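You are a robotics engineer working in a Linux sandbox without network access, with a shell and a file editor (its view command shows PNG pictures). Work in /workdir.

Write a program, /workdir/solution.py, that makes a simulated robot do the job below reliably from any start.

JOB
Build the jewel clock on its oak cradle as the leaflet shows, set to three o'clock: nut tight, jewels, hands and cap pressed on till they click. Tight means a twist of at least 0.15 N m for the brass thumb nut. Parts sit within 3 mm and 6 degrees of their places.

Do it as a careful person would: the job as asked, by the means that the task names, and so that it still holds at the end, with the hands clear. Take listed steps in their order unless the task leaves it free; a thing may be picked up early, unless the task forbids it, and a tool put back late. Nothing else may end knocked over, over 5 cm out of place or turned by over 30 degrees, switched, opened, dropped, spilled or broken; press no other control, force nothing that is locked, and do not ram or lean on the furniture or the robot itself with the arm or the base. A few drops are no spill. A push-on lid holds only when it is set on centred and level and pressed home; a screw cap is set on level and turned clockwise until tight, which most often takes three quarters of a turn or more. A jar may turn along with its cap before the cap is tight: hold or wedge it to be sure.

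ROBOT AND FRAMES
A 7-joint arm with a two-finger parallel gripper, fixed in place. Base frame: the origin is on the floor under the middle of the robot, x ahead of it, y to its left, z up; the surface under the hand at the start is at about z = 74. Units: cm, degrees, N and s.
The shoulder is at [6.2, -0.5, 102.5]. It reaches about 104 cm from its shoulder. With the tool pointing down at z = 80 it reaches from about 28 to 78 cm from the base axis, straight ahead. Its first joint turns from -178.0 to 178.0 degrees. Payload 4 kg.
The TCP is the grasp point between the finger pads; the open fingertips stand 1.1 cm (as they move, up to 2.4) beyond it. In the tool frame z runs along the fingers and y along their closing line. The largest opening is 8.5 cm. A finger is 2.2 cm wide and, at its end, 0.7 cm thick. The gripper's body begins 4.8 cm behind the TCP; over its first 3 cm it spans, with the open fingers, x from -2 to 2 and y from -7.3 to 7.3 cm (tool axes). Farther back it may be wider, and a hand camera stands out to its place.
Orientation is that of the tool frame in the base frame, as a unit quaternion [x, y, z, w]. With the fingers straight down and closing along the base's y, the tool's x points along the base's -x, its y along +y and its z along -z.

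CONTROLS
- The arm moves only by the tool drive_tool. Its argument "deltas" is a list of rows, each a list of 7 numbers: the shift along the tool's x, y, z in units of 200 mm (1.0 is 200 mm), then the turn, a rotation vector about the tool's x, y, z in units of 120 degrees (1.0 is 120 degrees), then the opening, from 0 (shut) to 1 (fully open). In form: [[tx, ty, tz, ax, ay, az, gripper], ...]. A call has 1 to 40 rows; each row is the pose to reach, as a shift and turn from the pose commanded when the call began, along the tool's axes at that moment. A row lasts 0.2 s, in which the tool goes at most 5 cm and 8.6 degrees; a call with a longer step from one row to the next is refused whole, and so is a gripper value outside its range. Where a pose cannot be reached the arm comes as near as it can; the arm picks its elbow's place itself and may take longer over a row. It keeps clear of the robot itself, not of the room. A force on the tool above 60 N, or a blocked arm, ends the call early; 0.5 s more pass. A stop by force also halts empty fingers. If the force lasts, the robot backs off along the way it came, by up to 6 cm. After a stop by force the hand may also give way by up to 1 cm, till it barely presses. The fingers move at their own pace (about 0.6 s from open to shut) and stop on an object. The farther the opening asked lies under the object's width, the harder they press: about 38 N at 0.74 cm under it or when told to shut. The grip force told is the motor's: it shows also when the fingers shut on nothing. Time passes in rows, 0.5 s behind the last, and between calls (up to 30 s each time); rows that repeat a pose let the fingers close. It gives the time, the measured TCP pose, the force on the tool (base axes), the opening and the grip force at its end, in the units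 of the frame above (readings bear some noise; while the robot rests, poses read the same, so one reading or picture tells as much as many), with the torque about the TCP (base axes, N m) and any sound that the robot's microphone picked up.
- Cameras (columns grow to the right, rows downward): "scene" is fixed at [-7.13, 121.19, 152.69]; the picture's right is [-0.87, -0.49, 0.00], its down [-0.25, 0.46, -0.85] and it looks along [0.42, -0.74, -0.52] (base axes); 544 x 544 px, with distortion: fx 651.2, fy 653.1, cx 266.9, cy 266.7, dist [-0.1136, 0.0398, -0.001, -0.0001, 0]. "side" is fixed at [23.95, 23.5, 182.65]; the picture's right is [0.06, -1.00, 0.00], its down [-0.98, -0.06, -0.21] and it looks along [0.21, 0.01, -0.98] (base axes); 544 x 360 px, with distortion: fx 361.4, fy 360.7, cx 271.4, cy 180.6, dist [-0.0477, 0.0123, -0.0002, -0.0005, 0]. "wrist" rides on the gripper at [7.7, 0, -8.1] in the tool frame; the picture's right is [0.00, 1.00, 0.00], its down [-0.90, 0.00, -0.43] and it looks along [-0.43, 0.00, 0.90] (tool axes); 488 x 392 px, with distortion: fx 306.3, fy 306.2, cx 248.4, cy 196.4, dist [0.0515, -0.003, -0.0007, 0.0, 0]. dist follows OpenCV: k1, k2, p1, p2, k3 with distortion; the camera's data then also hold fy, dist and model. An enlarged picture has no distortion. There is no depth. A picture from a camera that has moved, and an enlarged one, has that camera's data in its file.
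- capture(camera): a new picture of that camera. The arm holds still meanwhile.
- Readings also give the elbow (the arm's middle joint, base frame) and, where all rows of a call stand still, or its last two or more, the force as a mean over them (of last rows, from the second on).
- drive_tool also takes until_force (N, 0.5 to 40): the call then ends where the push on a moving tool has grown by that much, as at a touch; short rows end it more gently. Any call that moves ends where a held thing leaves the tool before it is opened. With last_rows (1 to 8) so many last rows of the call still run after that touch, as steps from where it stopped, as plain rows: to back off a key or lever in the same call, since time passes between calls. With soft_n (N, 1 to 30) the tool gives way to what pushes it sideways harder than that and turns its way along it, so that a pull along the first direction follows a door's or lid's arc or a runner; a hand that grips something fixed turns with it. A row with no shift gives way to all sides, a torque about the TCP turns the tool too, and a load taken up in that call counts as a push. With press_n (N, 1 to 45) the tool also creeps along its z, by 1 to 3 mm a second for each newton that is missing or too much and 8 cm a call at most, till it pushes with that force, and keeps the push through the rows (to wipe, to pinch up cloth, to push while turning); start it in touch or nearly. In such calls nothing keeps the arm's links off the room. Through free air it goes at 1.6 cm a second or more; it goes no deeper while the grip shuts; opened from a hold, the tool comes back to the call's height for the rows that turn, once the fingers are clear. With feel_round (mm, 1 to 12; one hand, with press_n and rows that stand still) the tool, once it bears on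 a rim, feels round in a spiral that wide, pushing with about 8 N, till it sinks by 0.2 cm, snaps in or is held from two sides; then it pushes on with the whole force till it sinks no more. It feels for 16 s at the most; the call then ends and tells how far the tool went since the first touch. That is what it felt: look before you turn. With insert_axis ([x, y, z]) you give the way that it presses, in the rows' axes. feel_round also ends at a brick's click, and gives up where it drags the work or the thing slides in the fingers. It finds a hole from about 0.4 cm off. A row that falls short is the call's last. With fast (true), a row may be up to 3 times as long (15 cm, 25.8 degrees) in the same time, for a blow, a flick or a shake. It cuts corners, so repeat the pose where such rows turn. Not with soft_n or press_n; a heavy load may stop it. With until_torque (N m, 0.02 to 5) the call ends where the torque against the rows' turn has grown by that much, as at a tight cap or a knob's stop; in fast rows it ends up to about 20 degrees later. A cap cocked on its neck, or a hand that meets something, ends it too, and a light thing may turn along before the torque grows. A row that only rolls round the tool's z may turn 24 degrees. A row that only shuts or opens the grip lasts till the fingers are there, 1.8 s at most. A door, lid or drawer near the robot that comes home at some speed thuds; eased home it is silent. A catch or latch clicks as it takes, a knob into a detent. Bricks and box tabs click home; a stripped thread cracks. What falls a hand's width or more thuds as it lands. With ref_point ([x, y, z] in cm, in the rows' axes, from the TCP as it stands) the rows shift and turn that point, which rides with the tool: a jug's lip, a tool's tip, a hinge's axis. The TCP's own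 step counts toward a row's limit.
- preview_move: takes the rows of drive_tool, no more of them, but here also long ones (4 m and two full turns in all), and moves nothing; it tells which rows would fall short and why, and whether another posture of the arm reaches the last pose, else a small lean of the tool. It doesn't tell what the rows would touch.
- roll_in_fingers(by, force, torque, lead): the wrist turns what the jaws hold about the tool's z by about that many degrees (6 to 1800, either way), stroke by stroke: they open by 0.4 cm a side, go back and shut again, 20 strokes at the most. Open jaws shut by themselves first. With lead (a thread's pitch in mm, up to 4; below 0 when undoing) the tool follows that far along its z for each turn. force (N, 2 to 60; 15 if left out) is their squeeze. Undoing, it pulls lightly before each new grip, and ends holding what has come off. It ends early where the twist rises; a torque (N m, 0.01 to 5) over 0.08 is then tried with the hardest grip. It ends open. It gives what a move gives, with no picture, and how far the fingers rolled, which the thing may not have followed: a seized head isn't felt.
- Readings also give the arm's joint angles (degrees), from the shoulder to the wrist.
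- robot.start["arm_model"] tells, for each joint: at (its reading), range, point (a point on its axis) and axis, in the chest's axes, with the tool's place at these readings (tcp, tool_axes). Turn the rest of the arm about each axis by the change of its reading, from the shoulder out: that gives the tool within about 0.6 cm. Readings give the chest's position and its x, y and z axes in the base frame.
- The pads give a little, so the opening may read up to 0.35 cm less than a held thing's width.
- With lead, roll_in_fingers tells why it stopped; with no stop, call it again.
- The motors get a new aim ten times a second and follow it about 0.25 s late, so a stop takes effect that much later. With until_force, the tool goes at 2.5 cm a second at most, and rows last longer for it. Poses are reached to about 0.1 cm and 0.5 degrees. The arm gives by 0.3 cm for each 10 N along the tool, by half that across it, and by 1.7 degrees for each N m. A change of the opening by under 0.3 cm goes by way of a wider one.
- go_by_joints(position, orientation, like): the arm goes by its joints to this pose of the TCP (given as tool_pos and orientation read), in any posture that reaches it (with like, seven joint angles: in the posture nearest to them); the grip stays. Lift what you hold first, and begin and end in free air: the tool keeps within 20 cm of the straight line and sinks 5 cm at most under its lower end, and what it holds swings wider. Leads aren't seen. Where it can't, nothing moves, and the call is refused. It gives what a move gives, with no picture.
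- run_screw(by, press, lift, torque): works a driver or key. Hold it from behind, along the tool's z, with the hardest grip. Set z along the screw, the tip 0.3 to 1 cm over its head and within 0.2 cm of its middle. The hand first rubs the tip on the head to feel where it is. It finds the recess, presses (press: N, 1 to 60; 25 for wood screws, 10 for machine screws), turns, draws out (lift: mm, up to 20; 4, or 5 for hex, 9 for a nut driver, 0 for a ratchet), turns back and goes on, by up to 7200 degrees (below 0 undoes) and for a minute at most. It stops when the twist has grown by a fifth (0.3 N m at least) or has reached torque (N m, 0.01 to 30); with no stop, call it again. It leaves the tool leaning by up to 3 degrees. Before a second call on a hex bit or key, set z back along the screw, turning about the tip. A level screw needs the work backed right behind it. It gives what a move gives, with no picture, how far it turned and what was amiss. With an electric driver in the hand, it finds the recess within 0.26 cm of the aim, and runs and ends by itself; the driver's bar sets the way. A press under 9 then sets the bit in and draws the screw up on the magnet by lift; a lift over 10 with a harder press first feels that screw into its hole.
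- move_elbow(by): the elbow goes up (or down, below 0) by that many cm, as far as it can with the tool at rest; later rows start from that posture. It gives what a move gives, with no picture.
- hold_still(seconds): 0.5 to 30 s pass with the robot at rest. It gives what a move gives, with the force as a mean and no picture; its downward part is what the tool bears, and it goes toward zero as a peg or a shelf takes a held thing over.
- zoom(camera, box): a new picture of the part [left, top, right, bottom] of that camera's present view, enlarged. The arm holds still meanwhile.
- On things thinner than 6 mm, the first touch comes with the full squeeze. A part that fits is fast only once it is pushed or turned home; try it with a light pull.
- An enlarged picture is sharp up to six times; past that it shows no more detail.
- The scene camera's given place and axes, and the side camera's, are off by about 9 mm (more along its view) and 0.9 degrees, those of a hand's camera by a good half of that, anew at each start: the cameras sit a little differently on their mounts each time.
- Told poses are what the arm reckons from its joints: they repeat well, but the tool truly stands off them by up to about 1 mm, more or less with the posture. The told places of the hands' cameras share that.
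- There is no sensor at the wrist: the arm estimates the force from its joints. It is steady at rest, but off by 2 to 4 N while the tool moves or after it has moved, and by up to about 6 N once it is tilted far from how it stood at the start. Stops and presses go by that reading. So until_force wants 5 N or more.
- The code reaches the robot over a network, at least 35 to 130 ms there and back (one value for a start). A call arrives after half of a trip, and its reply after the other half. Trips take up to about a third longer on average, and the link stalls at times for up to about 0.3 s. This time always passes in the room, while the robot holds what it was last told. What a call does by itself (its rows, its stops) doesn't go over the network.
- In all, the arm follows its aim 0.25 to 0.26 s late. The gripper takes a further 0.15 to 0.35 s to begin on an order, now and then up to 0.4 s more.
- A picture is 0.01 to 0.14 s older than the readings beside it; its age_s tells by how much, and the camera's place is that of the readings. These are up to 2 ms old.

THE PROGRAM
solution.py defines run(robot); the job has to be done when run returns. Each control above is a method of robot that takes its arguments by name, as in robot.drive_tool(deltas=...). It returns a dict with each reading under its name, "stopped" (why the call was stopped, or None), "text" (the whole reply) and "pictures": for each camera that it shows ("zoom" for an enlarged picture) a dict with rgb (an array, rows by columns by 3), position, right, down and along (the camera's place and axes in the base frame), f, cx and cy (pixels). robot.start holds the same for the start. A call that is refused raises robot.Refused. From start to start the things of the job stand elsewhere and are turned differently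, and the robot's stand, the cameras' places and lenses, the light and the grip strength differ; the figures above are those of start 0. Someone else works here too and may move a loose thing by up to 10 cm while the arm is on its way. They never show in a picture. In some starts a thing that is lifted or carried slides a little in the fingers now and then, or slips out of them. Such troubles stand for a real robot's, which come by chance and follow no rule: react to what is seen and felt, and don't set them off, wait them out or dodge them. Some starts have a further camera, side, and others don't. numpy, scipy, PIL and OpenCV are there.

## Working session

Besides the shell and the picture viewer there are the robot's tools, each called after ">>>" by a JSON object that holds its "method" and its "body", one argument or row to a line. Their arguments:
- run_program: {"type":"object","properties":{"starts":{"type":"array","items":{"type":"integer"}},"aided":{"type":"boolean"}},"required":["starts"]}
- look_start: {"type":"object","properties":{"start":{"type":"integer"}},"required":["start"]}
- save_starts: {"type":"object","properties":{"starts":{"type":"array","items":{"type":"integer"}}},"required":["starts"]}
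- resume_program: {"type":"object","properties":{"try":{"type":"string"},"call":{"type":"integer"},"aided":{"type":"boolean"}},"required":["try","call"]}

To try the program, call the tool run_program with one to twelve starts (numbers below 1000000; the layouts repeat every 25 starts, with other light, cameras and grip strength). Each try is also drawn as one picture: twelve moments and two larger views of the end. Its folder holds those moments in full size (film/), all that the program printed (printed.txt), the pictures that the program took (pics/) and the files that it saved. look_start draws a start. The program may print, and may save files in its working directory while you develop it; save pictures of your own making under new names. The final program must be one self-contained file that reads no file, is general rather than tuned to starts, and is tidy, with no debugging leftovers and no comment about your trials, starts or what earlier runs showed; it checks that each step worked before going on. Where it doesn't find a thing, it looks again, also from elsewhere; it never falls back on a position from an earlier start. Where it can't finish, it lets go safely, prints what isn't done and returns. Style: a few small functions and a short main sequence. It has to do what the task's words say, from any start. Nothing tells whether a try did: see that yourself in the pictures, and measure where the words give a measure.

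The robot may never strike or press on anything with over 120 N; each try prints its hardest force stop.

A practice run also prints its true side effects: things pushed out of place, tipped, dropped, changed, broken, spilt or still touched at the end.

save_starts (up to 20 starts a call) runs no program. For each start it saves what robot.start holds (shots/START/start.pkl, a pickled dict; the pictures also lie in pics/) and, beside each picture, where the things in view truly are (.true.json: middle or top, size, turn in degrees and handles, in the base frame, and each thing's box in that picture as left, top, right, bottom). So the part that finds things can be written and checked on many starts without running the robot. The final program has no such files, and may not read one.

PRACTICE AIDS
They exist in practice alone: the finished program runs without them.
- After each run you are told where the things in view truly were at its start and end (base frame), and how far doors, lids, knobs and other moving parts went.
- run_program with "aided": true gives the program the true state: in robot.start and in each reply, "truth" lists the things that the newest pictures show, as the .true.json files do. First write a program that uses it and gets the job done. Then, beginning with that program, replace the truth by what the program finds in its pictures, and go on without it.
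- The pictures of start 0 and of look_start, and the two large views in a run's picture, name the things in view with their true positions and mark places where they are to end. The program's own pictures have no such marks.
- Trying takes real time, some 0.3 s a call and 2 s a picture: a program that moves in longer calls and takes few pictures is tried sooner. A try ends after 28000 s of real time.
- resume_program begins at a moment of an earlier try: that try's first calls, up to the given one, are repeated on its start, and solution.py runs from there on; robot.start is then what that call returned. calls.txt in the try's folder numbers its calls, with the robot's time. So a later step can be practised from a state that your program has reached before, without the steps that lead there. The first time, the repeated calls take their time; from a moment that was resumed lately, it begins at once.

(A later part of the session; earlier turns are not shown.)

>>> {"method": "run_program", "body": {
  "starts": [70,19,74,75,76,77,78,79,80,81,82,83]
}}

```text
start 70: the program ran to its end; ended at 1287 s after 879 calls; force stops 0; side effects: none; picture: runs/039_start70/film.png
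truly, at the start (base frame, cm): black clock movement middle [35.6, 42.3, 78.5], turned -112.0 degrees; red rubber ring middle [24.0, 43.8, 76.1], turned -45.0 degrees; cream clock face middle [32.1, 62.4, 75.7], turned 143.0 degrees; silver washer middle [19.8, 48.1, 76.1], turned -45.0 degrees; brass thumb nut middle [44.1, 47.6, 75.3], turned 119.0 degrees; red jewel middle [62.1, -4.8, 74.8], turned 35.0 degrees; orange jewel middle [68.4, 14.1, 75.7], turned -75.0 degrees; yellow jewel middle [81.1, 22.3, 75.7], turned 31.0 degrees; green jewel middle [73.9, 26.2, 75.7], turned 87.0 degrees; blue jewel middle [55.2, 12.5, 75.7], turned 31.0 degrees; purple jewel middle [67.4, 34.6, 75.7], turned 58.0 degrees; red jewel middle [82.1, 10.8, 75.7], turned 150.0 degrees; orange jewel middle [41.2, 15.8, 74.8], turned 14.0 degrees; yellow jewel middle [41.5, 26.0, 75.7], turned 167.0 degrees; green jewel middle [37.9, 21.2, 75.0], turned -45.0 degrees; blue jewel middle [63.9, 19.8, 75.7], turned -150.0 degrees
truly, at the end (base frame, cm): black clock movement middle [50.2, 35.3, 79.2], turned -46.0 degrees; red rubber ring middle [49.6, 34.8, 77.3], turned -79.0 degrees; cream clock face middle [50.3, 35.4, 78.3], turned -45.0 degrees; silver washer middle [49.7, 34.8, 79.3], turned -67.0 degrees; brass thumb nut middle [49.7, 34.8, 79.9], turned 132.0 degrees; red jewel middle [44.7, 29.7, 78.9], turned 135.0 degrees; orange jewel middle [56.5, 36.6, 78.9], turned 0.0 degrees; yellow jewel middle [16.2, 7.3, 5.6], turned -93.0 degrees; green jewel middle [54.7, 29.8, 78.9], turned 105.0 degrees; blue jewel middle [55.2, 12.5, 75.7], turned 31.0 degrees; purple jewel middle [47.9, 27.9, 78.9], turned 59.0 degrees; red jewel middle [54.6, 39.8, 78.9], turned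 180.0 degrees; orange jewel middle [42.8, 32.9, 78.9], turned 60.0 degrees; yellow jewel middle [56.5, 33.0, 78.9], turned -163.0 degrees; green jewel middle [37.9, 21.2, 75.0], turned -45.0 degrees; blue jewel middle [51.5, 27.9, 78.9], turned -105.0 degrees
yellow jewel at 8: it has been moved
Stopped: the yellow jewel at 8 is nowhere to be seen
Not done: yellow jewel at 8, green jewel at 9, blue jewel at 10, purple jewel at 11, hour hand, minute hand, cap

start 19: the program ran to its end; ended at 1421 s after 921 calls; force stops 0; side effects: clock jewel11 on the floor; picture: runs/039_start19/film.png
truly, at the start (base frame, cm): black clock movement middle [34.9, 42.7, 78.5], turned -45.0 degrees; red rubber ring middle [27.6, 47.4, 76.1], turned -45.0 degrees; cream clock face middle [36.3, 61.8, 75.7], turned -45.0 degrees; silver washer middle [23.3, 51.6, 76.1], turned -45.0 degrees; brass thumb nut middle [14.1, 68.0, 74.4], turned -108.0 degrees; red jewel middle [65.3, 17.7, 75.7], turned -98.0 degrees; orange jewel middle [85.8, 26.1, 75.7], turned 7.0 degrees; yellow jewel middle [34.4, 32.3, 74.8], turned -137.0 degrees; green jewel middle [69.0, 25.5, 75.7], turned 55.0 degrees; blue jewel middle [40.4, 24.5, 74.8], turned -178.0 degrees; purple jewel middle [48.4, 53.7, 75.7], turned 119.0 degrees; red jewel middle [64.3, 31.4, 75.7], turned -173.0 degrees; orange jewel middle [35.9, 28.5, 74.8], turned 153.0 degrees; yellow jewel middle [62.1, 25.7, 75.7], turned -139.0 degrees; green jewel middle [56.7, 10.0, 74.8], turned -82.0 degrees; blue jewel middle [46.9, 49.1, 75.7], turned 51.0 degrees
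truly, at the end (base frame, cm): black clock movement middle [53.6, 38.8, 79.2], turned -46.0 degrees; red rubber ring middle [52.9, 38.2, 77.3], turned -62.0 degrees; cream clock face middle [53.6, 38.9, 78.3], turned -45.0 degrees; silver washer middle [52.9, 38.2, 79.3], turned -73.0 degrees; brass thumb nut middle [53.0, 38.2, 79.9], turned -161.0 degrees; red jewel middle [47.9, 33.2, 78.9], turned -63.0 degrees; orange jewel middle [59.8, 40.1, 78.9], turned -17.0 degrees; yellow jewel middle [46.1, 40.0, 78.9], turned -121.0 degrees; green jewel middle [58.0, 33.2, 78.9], turned 75.0 degrees; blue jewel middle [51.1, 45.1, 78.9], turned -166.0 degrees; purple jewel middle [51.1, 31.4, 78.9], turned 104.0 degrees; red jewel middle [57.9, 43.2, 78.9], turned -179.0 degrees; orange jewel middle [46.1, 36.4, 78.9], turned 179.0 degrees; yellow jewel middle [59.8, 36.4, 78.9], turned -105.0 degrees; green jewel middle [47.9, 43.2, 78.9], turned -76.0 degrees; blue jewel middle [54.8, 31.4, 78.9], turned -15.0 degrees
nut: the fingers missed it
Stopped: the purple jewel at 11 is nowhere to be seen
Not done: purple jewel at 11, hour hand, minute hand, cap

start 74: the program ran to its end; ended at 1435 s after 961 calls; force stops 0; side effects: none; picture: runs/039_start74/film.png
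truly, at the start (base frame, cm): black clock movement middle [49.8, 40.5, 78.5], turned -90.0 degrees; red rubber ring middle [48.0, 49.0, 76.1], turned -90.0 degrees; cream clock face middle [64.4, 53.0, 75.7], turned -90.0 degrees; silver washer middle [48.0, 55.0, 76.1], turned -90.0 degrees; brass thumb nut middle [41.1, 40.3, 74.4], turned 0.0 degrees; red jewel middle [62.7, 6.6, 75.7], turned 159.0 degrees; orange jewel middle [63.4, -17.5, 75.0], turned 2.0 degrees; yellow jewel middle [52.2, -12.9, 75.7], turned 88.0 degrees; green jewel middle [61.9, -1.5, 75.7], turned 97.0 degrees; blue jewel middle [42.1, 14.0, 75.0], turned 89.0 degrees; purple jewel middle [73.6, 6.6, 75.7], turned -138.0 degrees; red jewel middle [45.2, 20.6, 75.7], turned 113.0 degrees; orange jewel middle [48.5, -9.4, 75.7], turned -149.0 degrees; yellow jewel middle [44.2, -14.9, 75.7], turned -47.0 degrees; green jewel middle [41.9, 27.3, 74.8], turned 95.0 degrees; blue jewel middle [73.8, 1.4, 75.7], turned -33.0 degrees
truly, at the end (base frame, cm): black clock movement middle [60.5, 24.7, 79.2], turned -91.0 degrees; red rubber ring middle [59.7, 24.7, 77.3], turned -105.0 degrees; cream clock face middle [60.6, 24.6, 78.3], turned -90.0 degrees; silver washer middle [59.7, 24.6, 79.3], turned -127.0 degrees; brass thumb nut middle [59.7, 24.7, 79.9], turned -16.0 degrees; red jewel middle [52.6, 24.6, 78.9], turned -119.0 degrees; orange jewel middle [53.5, 28.1, 78.9], turned 90.0 degrees; yellow jewel middle [56.1, 30.7, 78.9], turned 134.0 degrees; green jewel middle [59.6, 31.7, 78.9], turned 124.0 degrees; blue jewel middle [63.2, 30.8, 78.9], turned -150.0 degrees; purple jewel middle [53.5, 21.0, 78.9], turned -180.0 degrees; red jewel middle [66.8, 24.6, 78.9],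 turned 83.0 degrees; orange jewel middle [65.8, 21.1, 78.9], turned -60.0 degrees; yellow jewel middle [63.2, 18.5, 78.9], turned -15.0 degrees; green jewel middle [59.7, 17.5, 78.9], turned 166.0 degrees; blue jewel middle [56.1, 18.4, 78.9], turned -60.0 degrees
movement: it has been moved
cap: the arm met something
cap: the arm met something
  return _methods._mean(a, axis=axis, dtype=dtype,
  ret = um.true_divide(
The clock is built and shows three o'clock.

start 75: the program ran to its end; ended at 1520 s after 945 calls; force stops 0; side effects: none; picture: runs/039_start75/film.png
truly, at the start (base frame, cm): black clock movement middle [47.7, 58.7, 78.5], turned -95.0 degrees; red rubber ring middle [43.0, 44.0, 76.1], turned -90.0 degrees; cream clock face middle [62.9, 42.0, 75.7], turned 9.0 degrees; silver washer middle [43.0, 50.0, 76.1], turned -90.0 degrees; brass thumb nut middle [37.1, 55.9, 74.4], turned -55.0 degrees; red jewel middle [63.4, -15.9, 75.7], turned -130.0 degrees; orange jewel middle [47.7, -8.4, 75.7], turned -103.0 degrees; yellow jewel middle [37.0, 27.2, 74.8], turned -175.0 degrees; green jewel middle [69.9, -13.3, 75.7], turned -29.0 degrees; blue jewel middle [59.5, -15.9, 75.7], turned 106.0 degrees; purple jewel middle [41.3, 28.2, 75.7], turned -153.0 degrees; red jewel middle [55.0, -17.2, 75.7], turned 173.0 degrees; orange jewel middle [48.3, 0.4, 75.7], turned -13.0 degrees; yellow jewel middle [35.7, 16.4, 74.8], turned 34.0 degrees; green jewel middle [35.5, 22.2, 74.8], turned -125.0 degrees; blue jewel middle [35.8, -1.5, 74.8], turned 3.0 degrees
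truly, at the end (base frame, cm): black clock movement middle [55.4, 19.6, 79.2], turned -91.0 degrees; red rubber ring middle [54.6, 19.7, 77.3], turned -122.0 degrees; cream clock face middle [55.6, 19.6, 78.3], turned -90.0 degrees; silver washer middle [54.7, 19.6, 79.3], turned -135.0 degrees; brass thumb nut middle [54.6, 19.6, 79.9], turned -77.0 degrees; red jewel middle [61.8, 19.6, 78.9], turned -106.0 degrees; orange jewel middle [48.5, 23.1, 78.9], turned -44.0 degrees; yellow jewel middle [51.1, 25.7, 78.9], turned -150.0 degrees; green jewel middle [54.7, 12.5, 78.9], turned 119.0 degrees; blue jewel middle [51.1, 13.4, 78.9], turned 134.0 degrees; purple jewel middle [60.8, 23.1, 78.9], turned 164.0 degrees; red jewel middle [47.6, 19.6, 78.9], turned -90.0 degrees; orange jewel middle [60.8, 16.0, 78.9], turned 28.0 degrees; yellow jewel middle [58.2, 13.4, 78.9], turned 15.0 degrees; green jewel middle [54.7, 26.7, 78.9], turned 15.0 degrees; blue jewel middle [58.2, 25.7, 78.9], turned 14.0 degrees
The clock is built and shows three o'clock.

start 76: the program ran to its end; ended at 989 s after 709 calls; force stops 0; side effects: clock jewel9 on the floor; picture: runs/039_start76/film.png
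truly, at the start (base frame, cm): black clock movement middle [22.6, 40.2, 78.5], turned 161.0 degrees; red rubber ring middle [20.5, 47.4, 76.1], turned -45.0 degrees; cream clock face middle [29.3, 61.8, 75.7], turned -45.0 degrees; silver washer middle [16.3, 51.6, 76.1], turned -45.0 degrees; brass thumb nut middle [8.9, 68.2, 74.4], turned -174.0 degrees; red jewel middle [71.6, 13.8, 75.7], turned 167.0 degrees; orange jewel middle [64.3, 26.0, 75.7], turned 63.0 degrees; yellow jewel middle [32.6, 32.7, 75.7], turned -85.0 degrees; green jewel middle [54.2, 16.3, 75.7], turned 130.0 degrees; blue jewel middle [68.2, 18.5, 75.7], turned -157.0 degrees; purple jewel middle [65.5, 36.1, 75.7], turned -172.0 degrees; red jewel middle [77.2, 22.1, 75.7], turned 16.0 degrees; orange jewel middle [64.9, 6.2, 75.7], turned 17.0 degrees; yellow jewel middle [60.7, 23.1, 75.7], turned -60.0 degrees; green jewel middle [59.2, 47.0, 75.7], turned -40.0 degrees; blue jewel middle [47.7, 11.4, 75.0], turned -48.0 degrees
truly, at the end (base frame, cm): black clock movement middle [46.7, 38.8, 79.2], turned -46.0 degrees; red rubber ring middle [46.2, 38.2, 77.3], turned -69.0 degrees; cream clock face middle [46.8, 38.8, 78.3], turned -44.0 degrees; silver washer middle [46.1, 38.1, 79.3], turned -70.0 degrees; brass thumb nut middle [46.1, 38.2, 79.9], turned 151.0 degrees; red jewel middle [41.2, 33.0, 78.9], turned 150.0 degrees; orange jewel middle [53.0, 40.1, 78.9], turned 120.0 degrees; yellow jewel middle [39.3, 39.9, 78.9], turned -74.0 degrees; green jewel middle [51.2, 33.2, 78.9], turned 151.0 degrees; blue jewel middle [48.1, 31.3, 78.9], turned -74.0 degrees; purple jewel middle [44.4, 31.2, 78.9], turned -166.0 degrees; red jewel middle [51.1, 43.2, 78.9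], turned 46.0 degrees; orange jewel middle [39.3, 36.2, 78.9], turned 106.0 degrees; yellow jewel middle [53.0, 36.4, 78.9], turned -31.0 degrees; green jewel middle [-9.7, 18.7, 1.0], turned 2.0 degrees; blue jewel middle [47.7, 11.4, 75.0], turned -48.0 degrees
Stopped: the green jewel at 9 is nowhere to be seen
Not done: green jewel at 9, blue jewel at 10, purple jewel at 11, hour hand, minute hand, cap

start 77: the program ran to its end; ended at 1872 s after 1187 calls; force stops 0; side effects: none; picture: runs/039_start77/film.png
truly, at the start (base frame, cm): black clock movement middle [39.6, 26.5, 78.2], turned -151.0 degrees; red rubber ring middle [27.6, 47.4, 76.1], turned -45.0 degrees; cream clock face middle [38.1, 58.2, 75.7], turned 133.0 degrees; silver washer middle [23.3, 51.6, 76.1], turned -45.0 degrees; brass thumb nut middle [30.5, 39.2, 75.3], turned -56.0 degrees; red jewel middle [51.9, 21.8, 75.7], turned -38.0 degrees; orange jewel middle [61.3, 3.4, 74.8], turned -110.0 degrees; yellow jewel middle [58.2, 20.6, 75.7], turned -56.0 degrees; green jewel middle [75.3, 23.4, 75.7], turned 17.0 degrees; blue jewel middle [74.8, 9.9, 75.7], turned -35.0 degrees; purple jewel middle [85.3, 23.3, 75.7], turned -79.0 degrees; red jewel middle [49.1, 50.5, 75.7], turned 45.0 degrees; orange jewel middle [48.1, 24.0, 75.7], turned 38.0 degrees; yellow jewel middle [55.1, 9.3, 74.8], turned -74.0 degrees; green jewel middle [64.2, 0.5, 74.8], turned 141.0 degrees; blue jewel middle [67.9, 22.9, 75.7], turned -33.0 degrees
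truly, at the end (base frame, cm): black clock movement middle [53.8, 39.4, 79.2], turned -45.0 degrees; red rubber ring middle [53.2, 38.8, 77.3], turned -65.0 degrees; cream clock face middle [53.9, 39.4, 78.3], turned -44.0 degrees; silver washer middle [53.3, 38.8, 79.3], turned -63.0 degrees; brass thumb nut middle [53.3, 38.9, 79.9], turned 164.0 degrees; red jewel middle [48.4, 33.7, 78.9], turned -73.0 degrees; orange jewel middle [60.1, 40.8, 78.9], turned -15.0 degrees; yellow jewel middle [46.4, 40.5, 78.9], turned -12.0 degrees; green jewel middle [58.4, 33.9, 78.9], turned 31.0 degrees; blue jewel middle [51.3, 45.6, 78.9], turned 2.0 degrees; purple jewel middle [55.0, 45.7, 78.9], turned -106.0 degrees; red jewel middle [58.2, 43.9, 78.9], turned 18.0 degrees; orange jewel middle [46.5, 36.8, 78.9], turned 106.0 degrees; yellow jewel middle [60.2, 37.1, 78.9], turned -66.0 degrees; green jewel middle [48.2, 43.7, 78.9], turned -179.0 degrees; blue jewel middle [55.3, 32.0, 78.9], turned -15.0 degrees
yellow jewel at 2: it does not go on
purple jewel at 5: it slipped out of the fingers
orange jewel at 7: it slipped out of the fingers
minute hand: it slipped out of the fingers
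minute hand: it slipped out of the fingers
Stopped: the cap is nowhere to be seen
Not done: cap

start 78: the program ran to its end; ended at 2345 s after 1544 calls; force stops 0; side effects: none; picture: runs/039_start78/film.png
truly, at the start (base frame, cm): black clock movement middle [47.3, 40.3, 78.5], turned -117.0 degrees; red rubber ring middle [48.0, 49.0, 76.1], turned -90.0 degrees; cream clock face middle [64.4, 53.0, 75.7], turned -90.0 degrees; silver washer middle [48.0, 55.0, 76.1], turned -90.0 degrees; brass thumb nut middle [51.6, 52.5, 75.3], turned 154.0 degrees; red jewel middle [68.9, 10.2, 75.7], turned -120.0 degrees; orange jewel middle [72.8, 0.0, 75.7], turned -174.0 degrees; yellow jewel middle [42.3, -8.0, 74.8], turned 27.0 degrees; green jewel middle [72.8, 4.5, 75.7], turned -172.0 degrees; blue jewel middle [53.5, -4.3, 75.7], turned 47.0 degrees; purple jewel middle [63.6, 9.9, 75.7], turned 156.0 degrees; red jewel middle [40.8, 29.6, 74.8], turned 67.0 degrees; orange jewel middle [40.6, 12.1, 74.8], turned 136.0 degrees; yellow jewel middle [52.8, 2.4, 75.7], turned 114.0 degrees; green jewel middle [68.8, 4.2, 75.7], turned -172.0 degrees; blue jewel middle [63.4, 1.0, 75.7], turned -71.0 degrees
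truly, at the end (base frame, cm): black clock movement middle [60.4, 24.5, 79.2], turned -92.0 degrees; red rubber ring middle [59.5, 24.6, 77.3], turned -108.0 degrees; cream clock face middle [60.5, 24.5, 78.3], turned -90.0 degrees; silver washer middle [59.6, 24.5, 79.3], turned -129.0 degrees; brass thumb nut middle [59.6, 24.5, 79.9], turned 50.0 degrees; red jewel middle [66.7, 24.5, 78.9], turned -120.0 degrees; orange jewel middle [65.7, 20.9, 78.9], turned -121.0 degrees; yellow jewel middle [63.1, 18.3, 78.9], turned 44.0 degrees; green jewel middle [59.6, 17.4, 78.9], turned -173.0 degrees; blue jewel middle [63.2, 30.6, 78.9], turned 44.0 degrees; purple jewel middle [65.7, 28.0, 78.9], turned 90.0 degrees; red jewel middle [52.5, 24.5, 78.9], turned 106.0 degrees; orange jewel middle [53.5, 28.0, 78.9], turned 91.0 degrees; yellow jewel middle [56.1, 30.6, 78.9], turned 149.0 degrees; green jewel middle [59.6, 31.6, 78.9], turned -135.0 degrees; blue jewel middle [56.0, 18.3, 78.9], turned -60.0 degrees
minute hand: the fingers met something
minute hand: the fingers met something
minute hand: the fingers met something
minute hand: the fingers met something
minute hand: the fingers met something
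Stopped: the minute hand is nowhere to be seen
Not done: minute hand, cap

start 79: the program ran to its end; ended at 1467 s after 960 calls; force stops 0; side effects: none; picture: runs/039_start79/film.png
truly, at the start (base frame, cm): black clock movement middle [2.8, 67.3, 78.3], turned -137.0 degrees; red rubber ring middle [13.4, 54.4, 76.1], turned -45.0 degrees; cream clock face middle [22.2, 68.9, 75.7], turned -45.0 degrees; silver washer middle [9.2, 58.7, 76.1], turned -45.0 degrees; brass thumb nut middle [-1.7, 73.5, 74.4], turned -159.0 degrees; red jewel middle [32.9, 24.6, 74.8], turned -118.0 degrees; orange jewel middle [56.1, 6.2, 75.7], turned -147.0 degrees; yellow jewel middle [69.7, 27.4, 75.7], turned 126.0 degrees; green jewel middle [61.7, 27.2, 75.7], turned -4.0 degrees; blue jewel middle [41.6, 25.7, 75.7], turned -28.0 degrees; purple jewel middle [50.9, 9.1, 74.8], turned 61.0 degrees; red jewel middle [35.8, 30.0, 75.7], turned 78.0 degrees; orange jewel middle [57.8, 22.2, 75.7], turned -13.0 degrees; yellow jewel middle [66.8, 39.2, 75.7], turned 123.0 degrees; green jewel middle [51.3, 55.3, 75.7], turned -81.0 degrees; blue jewel middle [58.5, 9.6, 75.7], turned -105.0 degrees
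truly, at the end (base frame, cm): black clock movement middle [39.6, 45.9, 79.2], turned -45.0 degrees; red rubber ring middle [39.0, 45.4, 77.3], turned -49.0 degrees; cream clock face middle [39.6, 45.9, 78.3], turned -44.0 degrees; silver washer middle [39.0, 45.3, 79.3], turned -74.0 degrees; brass thumb nut middle [39.0, 45.4, 79.9], turned 41.0 degrees; red jewel middle [34.0, 40.2, 78.9], turned -165.0 degrees; orange jewel middle [32.2, 43.4, 78.9], turned -61.0 degrees; yellow jewel middle [45.9, 43.5, 78.9], turned 157.0 degrees; green jewel middle [33.9, 50.3, 78.9], turned 75.0 degrees; blue jewel middle [40.9, 38.4, 78.9], turned -14.0 degrees; purple jewel middle [40.8, 52.2, 78.9], turned 28.0 degrees; red jewel middle [44.0, 50.3, 78.9], turned 91.0 degrees; orange jewel middle [45.8, 47.2, 78.9], turned 75.0 degrees; yellow jewel middle [32.1, 47.1, 78.9], turned 151.0 degrees; green jewel middle [44.1, 40.3, 78.9], turned -119.0 degrees; blue jewel middle [37.1, 52.1, 78.9], turned -58.0 degrees
face: it has been moved
The clock is built and shows three o'clock.

start 80: the program ran to its end; ended at 1175 s after 769 calls; force stops 0; side effects: clock jewel3 on the floor; picture: runs/039_start80/film.png
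truly, at the start (base frame, cm): black clock movement middle [24.3, 53.3, 78.5], turned -45.0 degrees; red rubber ring middle [17.0, 58.0, 76.1], turned -45.0 degrees; cream clock face middle [25.0, 74.4, 75.7], turned 40.0 degrees; silver washer middle [12.7, 62.2, 76.1], turned -45.0 degrees; brass thumb nut middle [40.1, 66.7, 75.3], turned -83.0 degrees; red jewel middle [57.1, 31.0, 75.7], turned 20.0 degrees; orange jewel middle [34.0, 36.0, 75.7], turned -102.0 degrees; yellow jewel middle [75.3, 38.3, 75.7], turned 94.0 degrees; green jewel middle [53.4, 13.3, 75.0], turned -43.0 degrees; blue jewel middle [68.0, 26.2, 75.7], turned 61.0 degrees; purple jewel middle [50.2, 16.3, 74.8], turned 23.0 degrees; red jewel middle [67.5, 45.3, 75.7], turned 109.0 degrees; orange jewel middle [62.1, 9.0, 75.0], turned -131.0 degrees; yellow jewel middle [42.2, 24.3, 74.8], turned 53.0 degrees; green jewel middle [63.0, 13.2, 75.7], turned -69.0 degrees; blue jewel middle [50.9, 25.7, 75.7], turned -12.0 degrees
truly, at the end (base frame, cm): black clock movement middle [43.0, 49.4, 79.2], turned -46.0 degrees; red rubber ring middle [42.4, 48.8, 77.3], turned -52.0 degrees; cream clock face middle [43.1, 49.4, 78.3], turned -45.0 degrees; silver washer middle [42.4, 48.8, 79.3], turned -96.0 degrees; brass thumb nut middle [42.4, 48.8, 79.9], turned -118.0 degrees; red jewel middle [37.4, 43.7, 78.9], turned -15.0 degrees; orange jewel middle [49.3, 50.7, 78.9], turned -61.0 degrees; yellow jewel middle [35.5, 50.6, 78.9], turned 119.0 degrees; green jewel middle [52.3, 65.8, 1.0], turned 35.0 degrees; blue jewel middle [68.0, 26.2, 75.7], turned 61.0 degrees; purple jewel middle [50.2, 16.3, 74.8], turned 23.0 degrees; red jewel middle [47.4, 53.8, 78.9], turned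 135.0 degrees; orange jewel middle [35.6, 46.9, 78.9], turned -104.0 degrees; yellow jewel middle [49.3, 47.0, 78.9], turned 75.0 degrees; green jewel middle [47.5, 43.8, 78.9], turned -30.0 degrees; blue jewel middle [44.3, 41.9, 78.9], turned 0.0 degrees
orange jewel at 7: the fingers met something
orange jewel at 7: the fingers met something
Stopped: the green jewel at 9 is nowhere to be seen
Not done: green jewel at 9, blue jewel at 10, purple jewel at 11, hour hand, minute hand, cap

start 81: the program ran to its end; ended at 1544 s after 956 calls; force stops 0; side effects: none; picture: runs/039_start81/film.png
truly, at the start (base frame, cm): black clock movement middle [37.6, 21.6, 78.4], turned -83.0 degrees; red rubber ring middle [43.0, 54.0, 76.1], turned -90.0 degrees; cream clock face middle [61.5, 60.2, 75.7], turned -101.0 degrees; silver washer middle [43.0, 60.0, 76.1], turned -90.0 degrees; brass thumb nut middle [36.9, 53.6, 74.4], turned 0.0 degrees; red jewel middle [34.9, 11.0, 74.8], turned -138.0 degrees; orange jewel middle [56.4, 8.3, 75.7], turned -95.0 degrees; yellow jewel middle [61.7, -14.3, 74.8], turned 101.0 degrees; green jewel middle [65.6, -7.6, 75.7], turned 147.0 degrees; blue jewel middle [52.6, 17.3, 75.7], turned -51.0 degrees; purple jewel middle [35.9, 3.4, 74.8], turned -21.0 degrees; red jewel middle [41.7, 32.5, 75.7], turned -81.0 degrees; orange jewel middle [70.1, 21.0, 75.7], turned -147.0 degrees; yellow jewel middle [68.7, 11.7, 75.7], turned 21.0 degrees; green jewel middle [57.3, 42.3, 75.7], turned 138.0 degrees; blue jewel middle [35.9, 32.3, 74.8], turned 150.0 degrees
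truly, at the end (base frame, cm): black clock movement middle [55.5, 29.6, 79.2], turned -93.0 degrees; red rubber ring middle [54.7, 29.7, 77.3], turned -115.0 degrees; cream clock face middle [55.6, 29.6, 78.3], turned -91.0 degrees; silver washer middle [54.7, 29.6, 79.3], turned -123.0 degrees; brass thumb nut middle [54.7, 29.7, 79.9], turned 40.0 degrees; red jewel middle [47.6, 29.7, 78.9], turned 44.0 degrees; orange jewel middle [48.6, 33.2, 78.9], turned -63.0 degrees; yellow jewel middle [58.2, 23.4, 78.9], turned 89.0 degrees; green jewel middle [54.8, 36.7, 78.9], turned 178.0 degrees; blue jewel middle [58.4, 36.0, 79.2], turned -53.0 degrees; purple jewel middle [48.5, 26.1, 78.9], turned -45.0 degrees; red jewel middle [61.8, 29.5, 78.9], turned -121.0 degrees; orange jewel middle [60.8, 26.0, 78.9], turned -165.0 degrees; yellow jewel middle [51.2, 35.8, 78.9], turned -15.0 degrees; green jewel middle [54.6, 22.5, 78.9], turned 118.0 degrees; blue jewel middle [51.1, 23.5, 78.9], turned 135.0 degrees
hour hand: it slipped out of the fingers
hour hand: the arm met something
  return _methods._mean(a, axis=axis, dtype=dtype,
  ret = um.true_divide(
hour hand: the arm met something
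Traceback (most recent call last):
  File "solution.py", line 1639, in run
    main(robot)
    ~~~~^^^^^^^
  File "solution.py", line 1629, in main
    build(bench)
    ~~~~~^^^^^^^
  File "solution.py", line 1595, in build
    install(bench, bench.todo[0])
    ~~~~~~~^^^^^^^^^^^^^^^^^^^^^^
  File "solution.py", line 1580, in install
    recover(bench)
    ~~~~~~~^^^^^^^
  File "solution.py", line 1547, in recover
    bench.survey.look_around(here)
    ~~~~~~~~~~~~~~~~~~~~~~~~^^^^^^
  File "solution.py", line 676, in look_around
    self.look([point + side * toward(azimuth(point) + 90) for side in (-9, 9)])
    ~~~~~~~~~^^^^^^^^^^^^^^^^^^^^^^^^^^^^^^^^^^^^^^^^^^^^^^^^^^^^^^^^^^^^^^^^^^
  File "solution.py", line 668, in look
    self.arm.move(overhead(self.arm, spot, 42))
    ~~~~~~~~~~~~~^^^^^^^^^^^^^^^^^^^^^^^^^^^^^^
  File "solution.py", line 452, in move
    if self.drive(poses[:count], **options):
       ~~~~~~~~~~^^^^^^^^^^^^^^^^^^^^^^^^^^
  File "solution.py", line 444, in drive
    return self.send([(S[:3, 3], turn_of(S)) for S in steps], poses[-1], **options)
                                                              ~~~~~^^^^
IndexError: list index out of range

start 82: the program ran to its end; ended at 1394 s after 952 calls; force stops 0; side effects: none; picture: runs/039_start82/film.png
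truly, at the start (base frame, cm): black clock movement middle [32.8, 34.9, 78.5], turned 132.0 degrees; red rubber ring middle [24.0, 50.9, 76.1], turned -45.0 degrees; cream clock face middle [32.8, 65.3, 75.7], turned -45.0 degrees; silver washer middle [19.8, 55.2, 76.1], turned -45.0 degrees; brass thumb nut middle [36.1, 51.2, 75.3], turned -125.0 degrees; red jewel middle [73.9, 14.8, 75.7], turned -72.0 degrees; orange jewel middle [68.2, 24.3, 75.7], turned 41.0 degrees; yellow jewel middle [78.2, 27.3, 75.7], turned 74.0 degrees; green jewel middle [49.8, 14.4, 74.8], turned 145.0 degrees; blue jewel middle [61.3, 28.4, 75.7], turned -179.0 degrees; purple jewel middle [47.3, 25.2, 75.7], turned 15.0 degrees; red jewel middle [58.0, 14.3, 75.7], turned -98.0 degrees; orange jewel middle [76.2, 9.1, 75.0], turned 56.0 degrees; yellow jewel middle [56.9, 21.3, 75.7], turned -178.0 degrees; green jewel middle [63.9, 8.6, 75.7], turned -90.0 degrees; blue jewel middle [38.5, 31.3, 75.7], turned -177.0 degrees
truly, at the end (base frame, cm): black clock movement middle [50.3, 42.3, 79.2], turned -55.0 degrees; red rubber ring middle [49.5, 41.8, 77.3], turned -79.0 degrees; cream clock face middle [50.4, 42.3, 78.3], turned -54.0 degrees; silver washer middle [49.6, 41.8, 79.3], turned -73.0 degrees; brass thumb nut middle [49.6, 41.8, 79.9], turned -168.0 degrees; red jewel middle [43.9, 37.6, 78.9], turned -98.0 degrees; orange jewel middle [42.6, 41.0, 78.9], turned 50.0 degrees; yellow jewel middle [43.2, 44.7, 78.9], turned 111.0 degrees; green jewel middle [53.8, 36.0, 78.9], turned 97.0 degrees; blue jewel middle [50.4, 34.7, 78.9], turned -174.0 degrees; purple jewel middle [52.5, 48.2, 78.9], turned -23.0 degrees; red jewel middle [55.4, 45.9, 78.9],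 turned -69.0 degrees; orange jewel middle [56.7, 42.5, 78.9], turned 141.0 degrees; yellow jewel middle [56.1, 38.9, 78.9], turned -158.0 degrees; green jewel middle [45.5, 47.5, 78.9], turned -54.0 degrees; blue jewel middle [48.9, 48.8, 78.9], turned -175.0 degrees
red jewel at 6: the fingers missed it
The clock is built and shows three o'clock.

start 83: the program ran to its end; ended at 6319 s after 5533 calls; force stops 0; side effects: none; picture: runs/039_start83/film.png
truly, at the start (base frame, cm): black clock movement middle [41.9, 19.9, 78.2], turned 134.0 degrees; red rubber ring middle [48.0, 29.0, 76.1], turned -90.0 degrees; cream clock face middle [66.1, 31.7, 75.7], turned -10.0 degrees; silver washer middle [48.0, 35.0, 76.1], turned -90.0 degrees; brass thumb nut middle [56.5, 55.5, 74.4], turned -149.0 degrees; red jewel middle [72.1, -27.7, 75.7], turned 76.0 degrees; orange jewel middle [56.3, 17.5, 75.7], turned -40.0 degrees; yellow jewel middle [45.6, -33.0, 75.7], turned -90.0 degrees; green jewel middle [74.5, -18.4, 75.7], turned 179.0 degrees; blue jewel middle [59.9, -8.9, 75.7], turned 39.0 degrees; purple jewel middle [39.5, 5.9, 74.8], turned -42.0 degrees; red jewel middle [48.2, -12.8, 75.7], turned 85.0 degrees; orange jewel middle [63.6, -31.8, 75.7], turned 79.0 degrees; yellow jewel middle [45.0, -25.8, 75.7], turned -119.0 degrees; green jewel middle [52.0, -16.8, 75.7], turned 27.0 degrees; blue jewel middle [45.9, 1.8, 75.7], turned 172.0 degrees
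truly, at the end (base frame, cm): black clock movement middle [60.5, 4.2, 79.1], turned -90.0 degrees; red rubber ring middle [59.6, 4.2, 77.3], turned -117.0 degrees; cream clock face middle [60.6, 4.3, 78.3], turned -90.0 degrees; silver washer middle [59.7, 4.1, 79.3], turned -116.0 degrees; brass thumb nut middle [59.7, 4.2, 79.9], turned -86.0 degrees; red jewel middle [72.1, -27.7, 75.7], turned 76.0 degrees; orange jewel middle [56.3, 17.5, 75.7], turned -40.0 degrees; yellow jewel middle [45.6, -33.0, 75.7], turned -90.0 degrees; green jewel middle [74.5, -18.4, 75.7], turned 179.0 degrees; blue jewel middle [59.9, -8.9, 75.7], turned 39.0 degrees; purple jewel middle [39.5, 5.9, 74.8], turned -42.0 degrees; red jewel middle [48.2, -12.8, 75.7], turned 85.0 degrees; orange jewel middle [63.6, -31.8, 75.7], turned 79.0 degrees; yellow jewel middle [45.0, -25.8, 75.7], turned -119.0 degrees; green jewel middle [52.0, -16.8, 75.7], turned 27.0 degrees; blue jewel middle [45.9, 1.8, 75.7], turned 172.0 degrees
nut: it does not come tight
nut: it does not come tight
nut: it does not come tight
nut: it does not come tight
nut: it does not come tight
nut: it does not come tight
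nut: it does not come tight
nut: it does not come tight
nut: it does not come tight
nut: it does not come tight
nut: it does not come tight
nut: it does not come tight
nut: it does not come tight
nut: it does not come tight
nut: it does not come tight
Stopped: the nut could not be fitted
Not done: nut, red jewel at 12, orange jewel at 1, yellow jewel at 2, green jewel at 3, blue jewel at 4, purple jewel at 5, red jewel at 6, orange jewel at 7, yellow jewel at 8, green jewel at 9, blue jewel at 10, purple jewel at 11, hour hand, minute hand, cap
```

```bash
cd /workdir && python3 fin.py && cp final.py solution.py && diff -rq src old/src_038; grep -h FINE runs/039_*/trace.txt | cut -c1-330; grep -E "\] (stroke|tight|seated nut|first turn)" runs/039_start83/trace.txt | head -18 | cut -c1-150; grep -B3 -A3 "arm met" runs/039_start81/trace.txt runs/039_start74/trace.txt | cut -c1-170 | head -50
```

```text
1616 lines; longest 145
[458] FINE 20.7 0.05/2.40 -0.06/2.40 -0.11/2.40 -0.04/2.36 -0.11/2.36 -0.20/2.32 -0.17/2.28 -0.08/2.24 0.16/2.24 0.21/2.28 0.08/2.32 0.09/2.32 0.17/2.36 0.04/2.36 -0.01/2.40 -0.06/2.40 -0.12/2.40 -0.03/2.40 -0.02/2.36 -0.06/2.36 -0.11/2.32 -0.17/2.28 -0.03/2.24 0.17/2.24 0.13/2.28 0.20/2.32 0.06/2.36 0.02/2.36 0.13/2.36 0.15/2.4
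[418] FINE 20.7 0.04/2.32 0.08/2.36 0.08/2.36 0.04/2.40 0.08/2.40 0.05/2.40 -0.05/2.40 -0.08/2.36 -0.05/2.36 -0.12/2.32 -0.22/2.28 0.01/2.24 0.04/2.24 0.21/2.28 0.13/2.32 0.14/2.32 0.12/2.36 0.11/2.36 0.13/2.40 0.04/2.40 0.02/2.40 -0.01/2.40 0.00/2.36 -0.11/2.36 0.02/2.32 -0.02/2.28 -0.02/2.24 0.14/2.24 0.29/2.28 0.13/2.32
[441] FINE 22.5 0.10/2.25 0.10/2.29 0.09/2.31 0.08/2.35 -0.01/2.35 0.04/2.35 -0.07/2.39 -0.03/2.39 0.02/2.39 -0.06/2.39 -0.09/2.35 -0.03/2.31 -0.09/2.31 -0.13/2.25 -0.02/2.25 0.16/2.25 0.33/2.29 0.38/2.31 0.36/2.31 0.33/2.35 0.25/2.35 0.18/2.39 0.15/2.39 0.12/2.39 -0.03/2.35 0.07/2.35 0.00/2.31 -0.07/2.31 -0.10/2.25 0.10/2.21
[402] FINE 20.7 0.19/2.40 0.15/2.40 0.22/2.35 0.15/2.35 0.19/2.33 0.11/2.33 0.02/2.28 0.11/2.23 0.37/2.23 0.45/2.28 0.39/2.33 0.33/2.35 0.29/2.35 0.23/2.40 0.18/2.40 0.28/2.40 0.24/2.40 0.23/2.35 0.14/2.35 0.18/2.33 -0.02/2.28 0.01/2.23 0.22/2.21 0.32/2.23 0.43/2.28 0.28/2.33 0.25/2.35 0.34/2.35 0.18/2.40 0.31/2.40
[459] FINE 27.5 0.02/2.40 0.10/2.40 0.01/2.40 -0.08/2.35 -0.13/2.35 -0.07/2.33 -0.30/2.28 0.01/2.23 0.19/2.23 0.28/2.28 0.12/2.33 0.17/2.33 0.18/2.35 0.07/2.35 0.04/2.40 0.02/2.40 -0.06/2.40 -0.05/2.40 -0.11/2.35 -0.06/2.35 -0.19/2.33 -0.24/2.28 -0.03/2.23 0.08/2.23 0.19/2.28 0.09/2.33 0.09/2.33 0.25/2.35 0.05/2.35 0.20/2.40
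[190] first turn F [-0.4, -0.8, 0.0] Tz -0.12 w 2.19 
[208] stroke [2.32 2.32 2.32 2.32 2.32 2.32 2.32 2.32 2.32 2.32 2.32 2.32 2.32 2.32] 23.2 0.26
[225] stroke [2.24 2.24 2.24 2.24 2.24 2.24 2.24 2.24 2.24 2.24 2.24 2.24 2.24 2.24] 25.1 -0.2
[242] stroke [2.32 2.32 2.24 2.24 2.24 2.24 2.24 2.24 2.24 2.24 2.24 2.24 2.24 2.24] 22.6 0.19
[259] stroke [2.32 2.19 2.19 2.19 2.19 2.19 2.19 2.19 2.19 2.19 2.19 2.19 2.19 2.19] 24.5 -0.1
[276] stroke [2.32 2.24 2.24 2.24 2.24 2.24 2.24 2.24 2.24 2.24 2.24 2.24 2.24 2.24] 20.7 -0.03
[293] stroke [2.32 2.19 2.19 2.19 2.19 2.19 2.19 2.19 2.19 2.19 2.19 2.19 2.19 2.19] 24.4 -0.12
[310] stroke [2.32 2.24 2.24 2.24 2.24 2.24 2.24 2.24 2.24 2.24 2.24 2.24 2.24 2.24] 21.2 -0.06
[327] stroke [2.32 2.24 2.24 2.24 2.24 2.24 2.24 2.24 2.24 2.24 2.24 2.24 2.24 2.24] 23.9 -0.16
[344] stroke [2.32 2.19 2.19 2.19 2.19 2.19 2.19 2.19 2.19 2.19 2.19 2.19 2.19 2.19] 20.9 0.03
[361] stroke [2.32 2.24 2.24 2.24 2.24 2.24 2.24 2.24 2.24 2.24 2.24 2.24 2.24 2.24] 21.4 -0.21
[378] stroke [2.32 2.24 2.24 2.24 2.24 2.24 2.24 2.24 2.24 2.24 2.24 2.24 2.24 2.24] 24.7 0.11
[395] stroke [2.32 2.32 2.32 2.19 2.19 2.19 2.19 2.19 2.19 2.19 2.19 2.19 2.19 2.19] 23.8 -0.27
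[412] stroke [2.32 2.24 2.24 2.24 2.24 2.24 2.24 2.24 2.24 2.24 2.24 2.24 2.24 2.24] 21.2 -0.07
[429] stroke [2.32 2.32 2.32 2.32 2.32 2.32 2.32 2.32 2.32 2.32 2.32 2.27 2.24 2.24] 21.3 0.0
[446] stroke [2.32 2.24 2.24 2.24 2.24 2.24 2.24 2.24 2.24 2.24 2.24 2.24 2.24 2.24] 21.1 -0.09
[463] stroke [2.32 2.24 2.24 2.24 2.24 2.24 2.24 2.24 2.24 2.24 2.24 2.24 2.24 2.24] 21.6 0.03
[480] stroke [2.32 2.24 2.24 2.24 2.24 2.24 2.24 2.24 2.24 2.24 2.24 2.24 2.24 2.24] 21.4 0.07
runs/039_start81/trace.txt-[923] try 1.08 [  6.33 -14.33  -1.9 ]
runs/039_start81/trace.txt-[927] hub 0.33 [0.7  0.95]
runs/039_start81/trace.txt-[927] recognise hour hand False 0.33 [  8.91 -14.08  -1.35 -73.72  45.89 102.06]
runs/039_start81/trace.txt:[942] TROUBLE hour hand the arm met something
runs/039_start81/trace.txt:[948] TROUBLE hour hand the arm met something
--
runs/039_start74/trace.txt-[867] grip 1.36 21.6
runs/039_start74/trace.txt-[869] DROP cap [-16.06 -12.94  -1.47]
runs/039_start74/trace.txt-[872] TROUBLE cap dropped for the test
runs/039_start74/trace.txt:[876] TROUBLE cap the arm met something
runs/039_start74/trace.txt:[880] TROUBLE cap the arm met something
runs/039_start74/trace.txt-[889] try 0.49 [-18.67 -14.    -1.9 ]
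runs/039_start74/trace.txt-[893] recognise cap True 0.83 [ -17.47  -13.86   -2.36 -165.33   18.41   62.51]
runs/039_start74/trace.txt-[898] recognise cap True 0.7 [ -17.44  -13.88   -2.24 -163.41    4.84   60.45]
```

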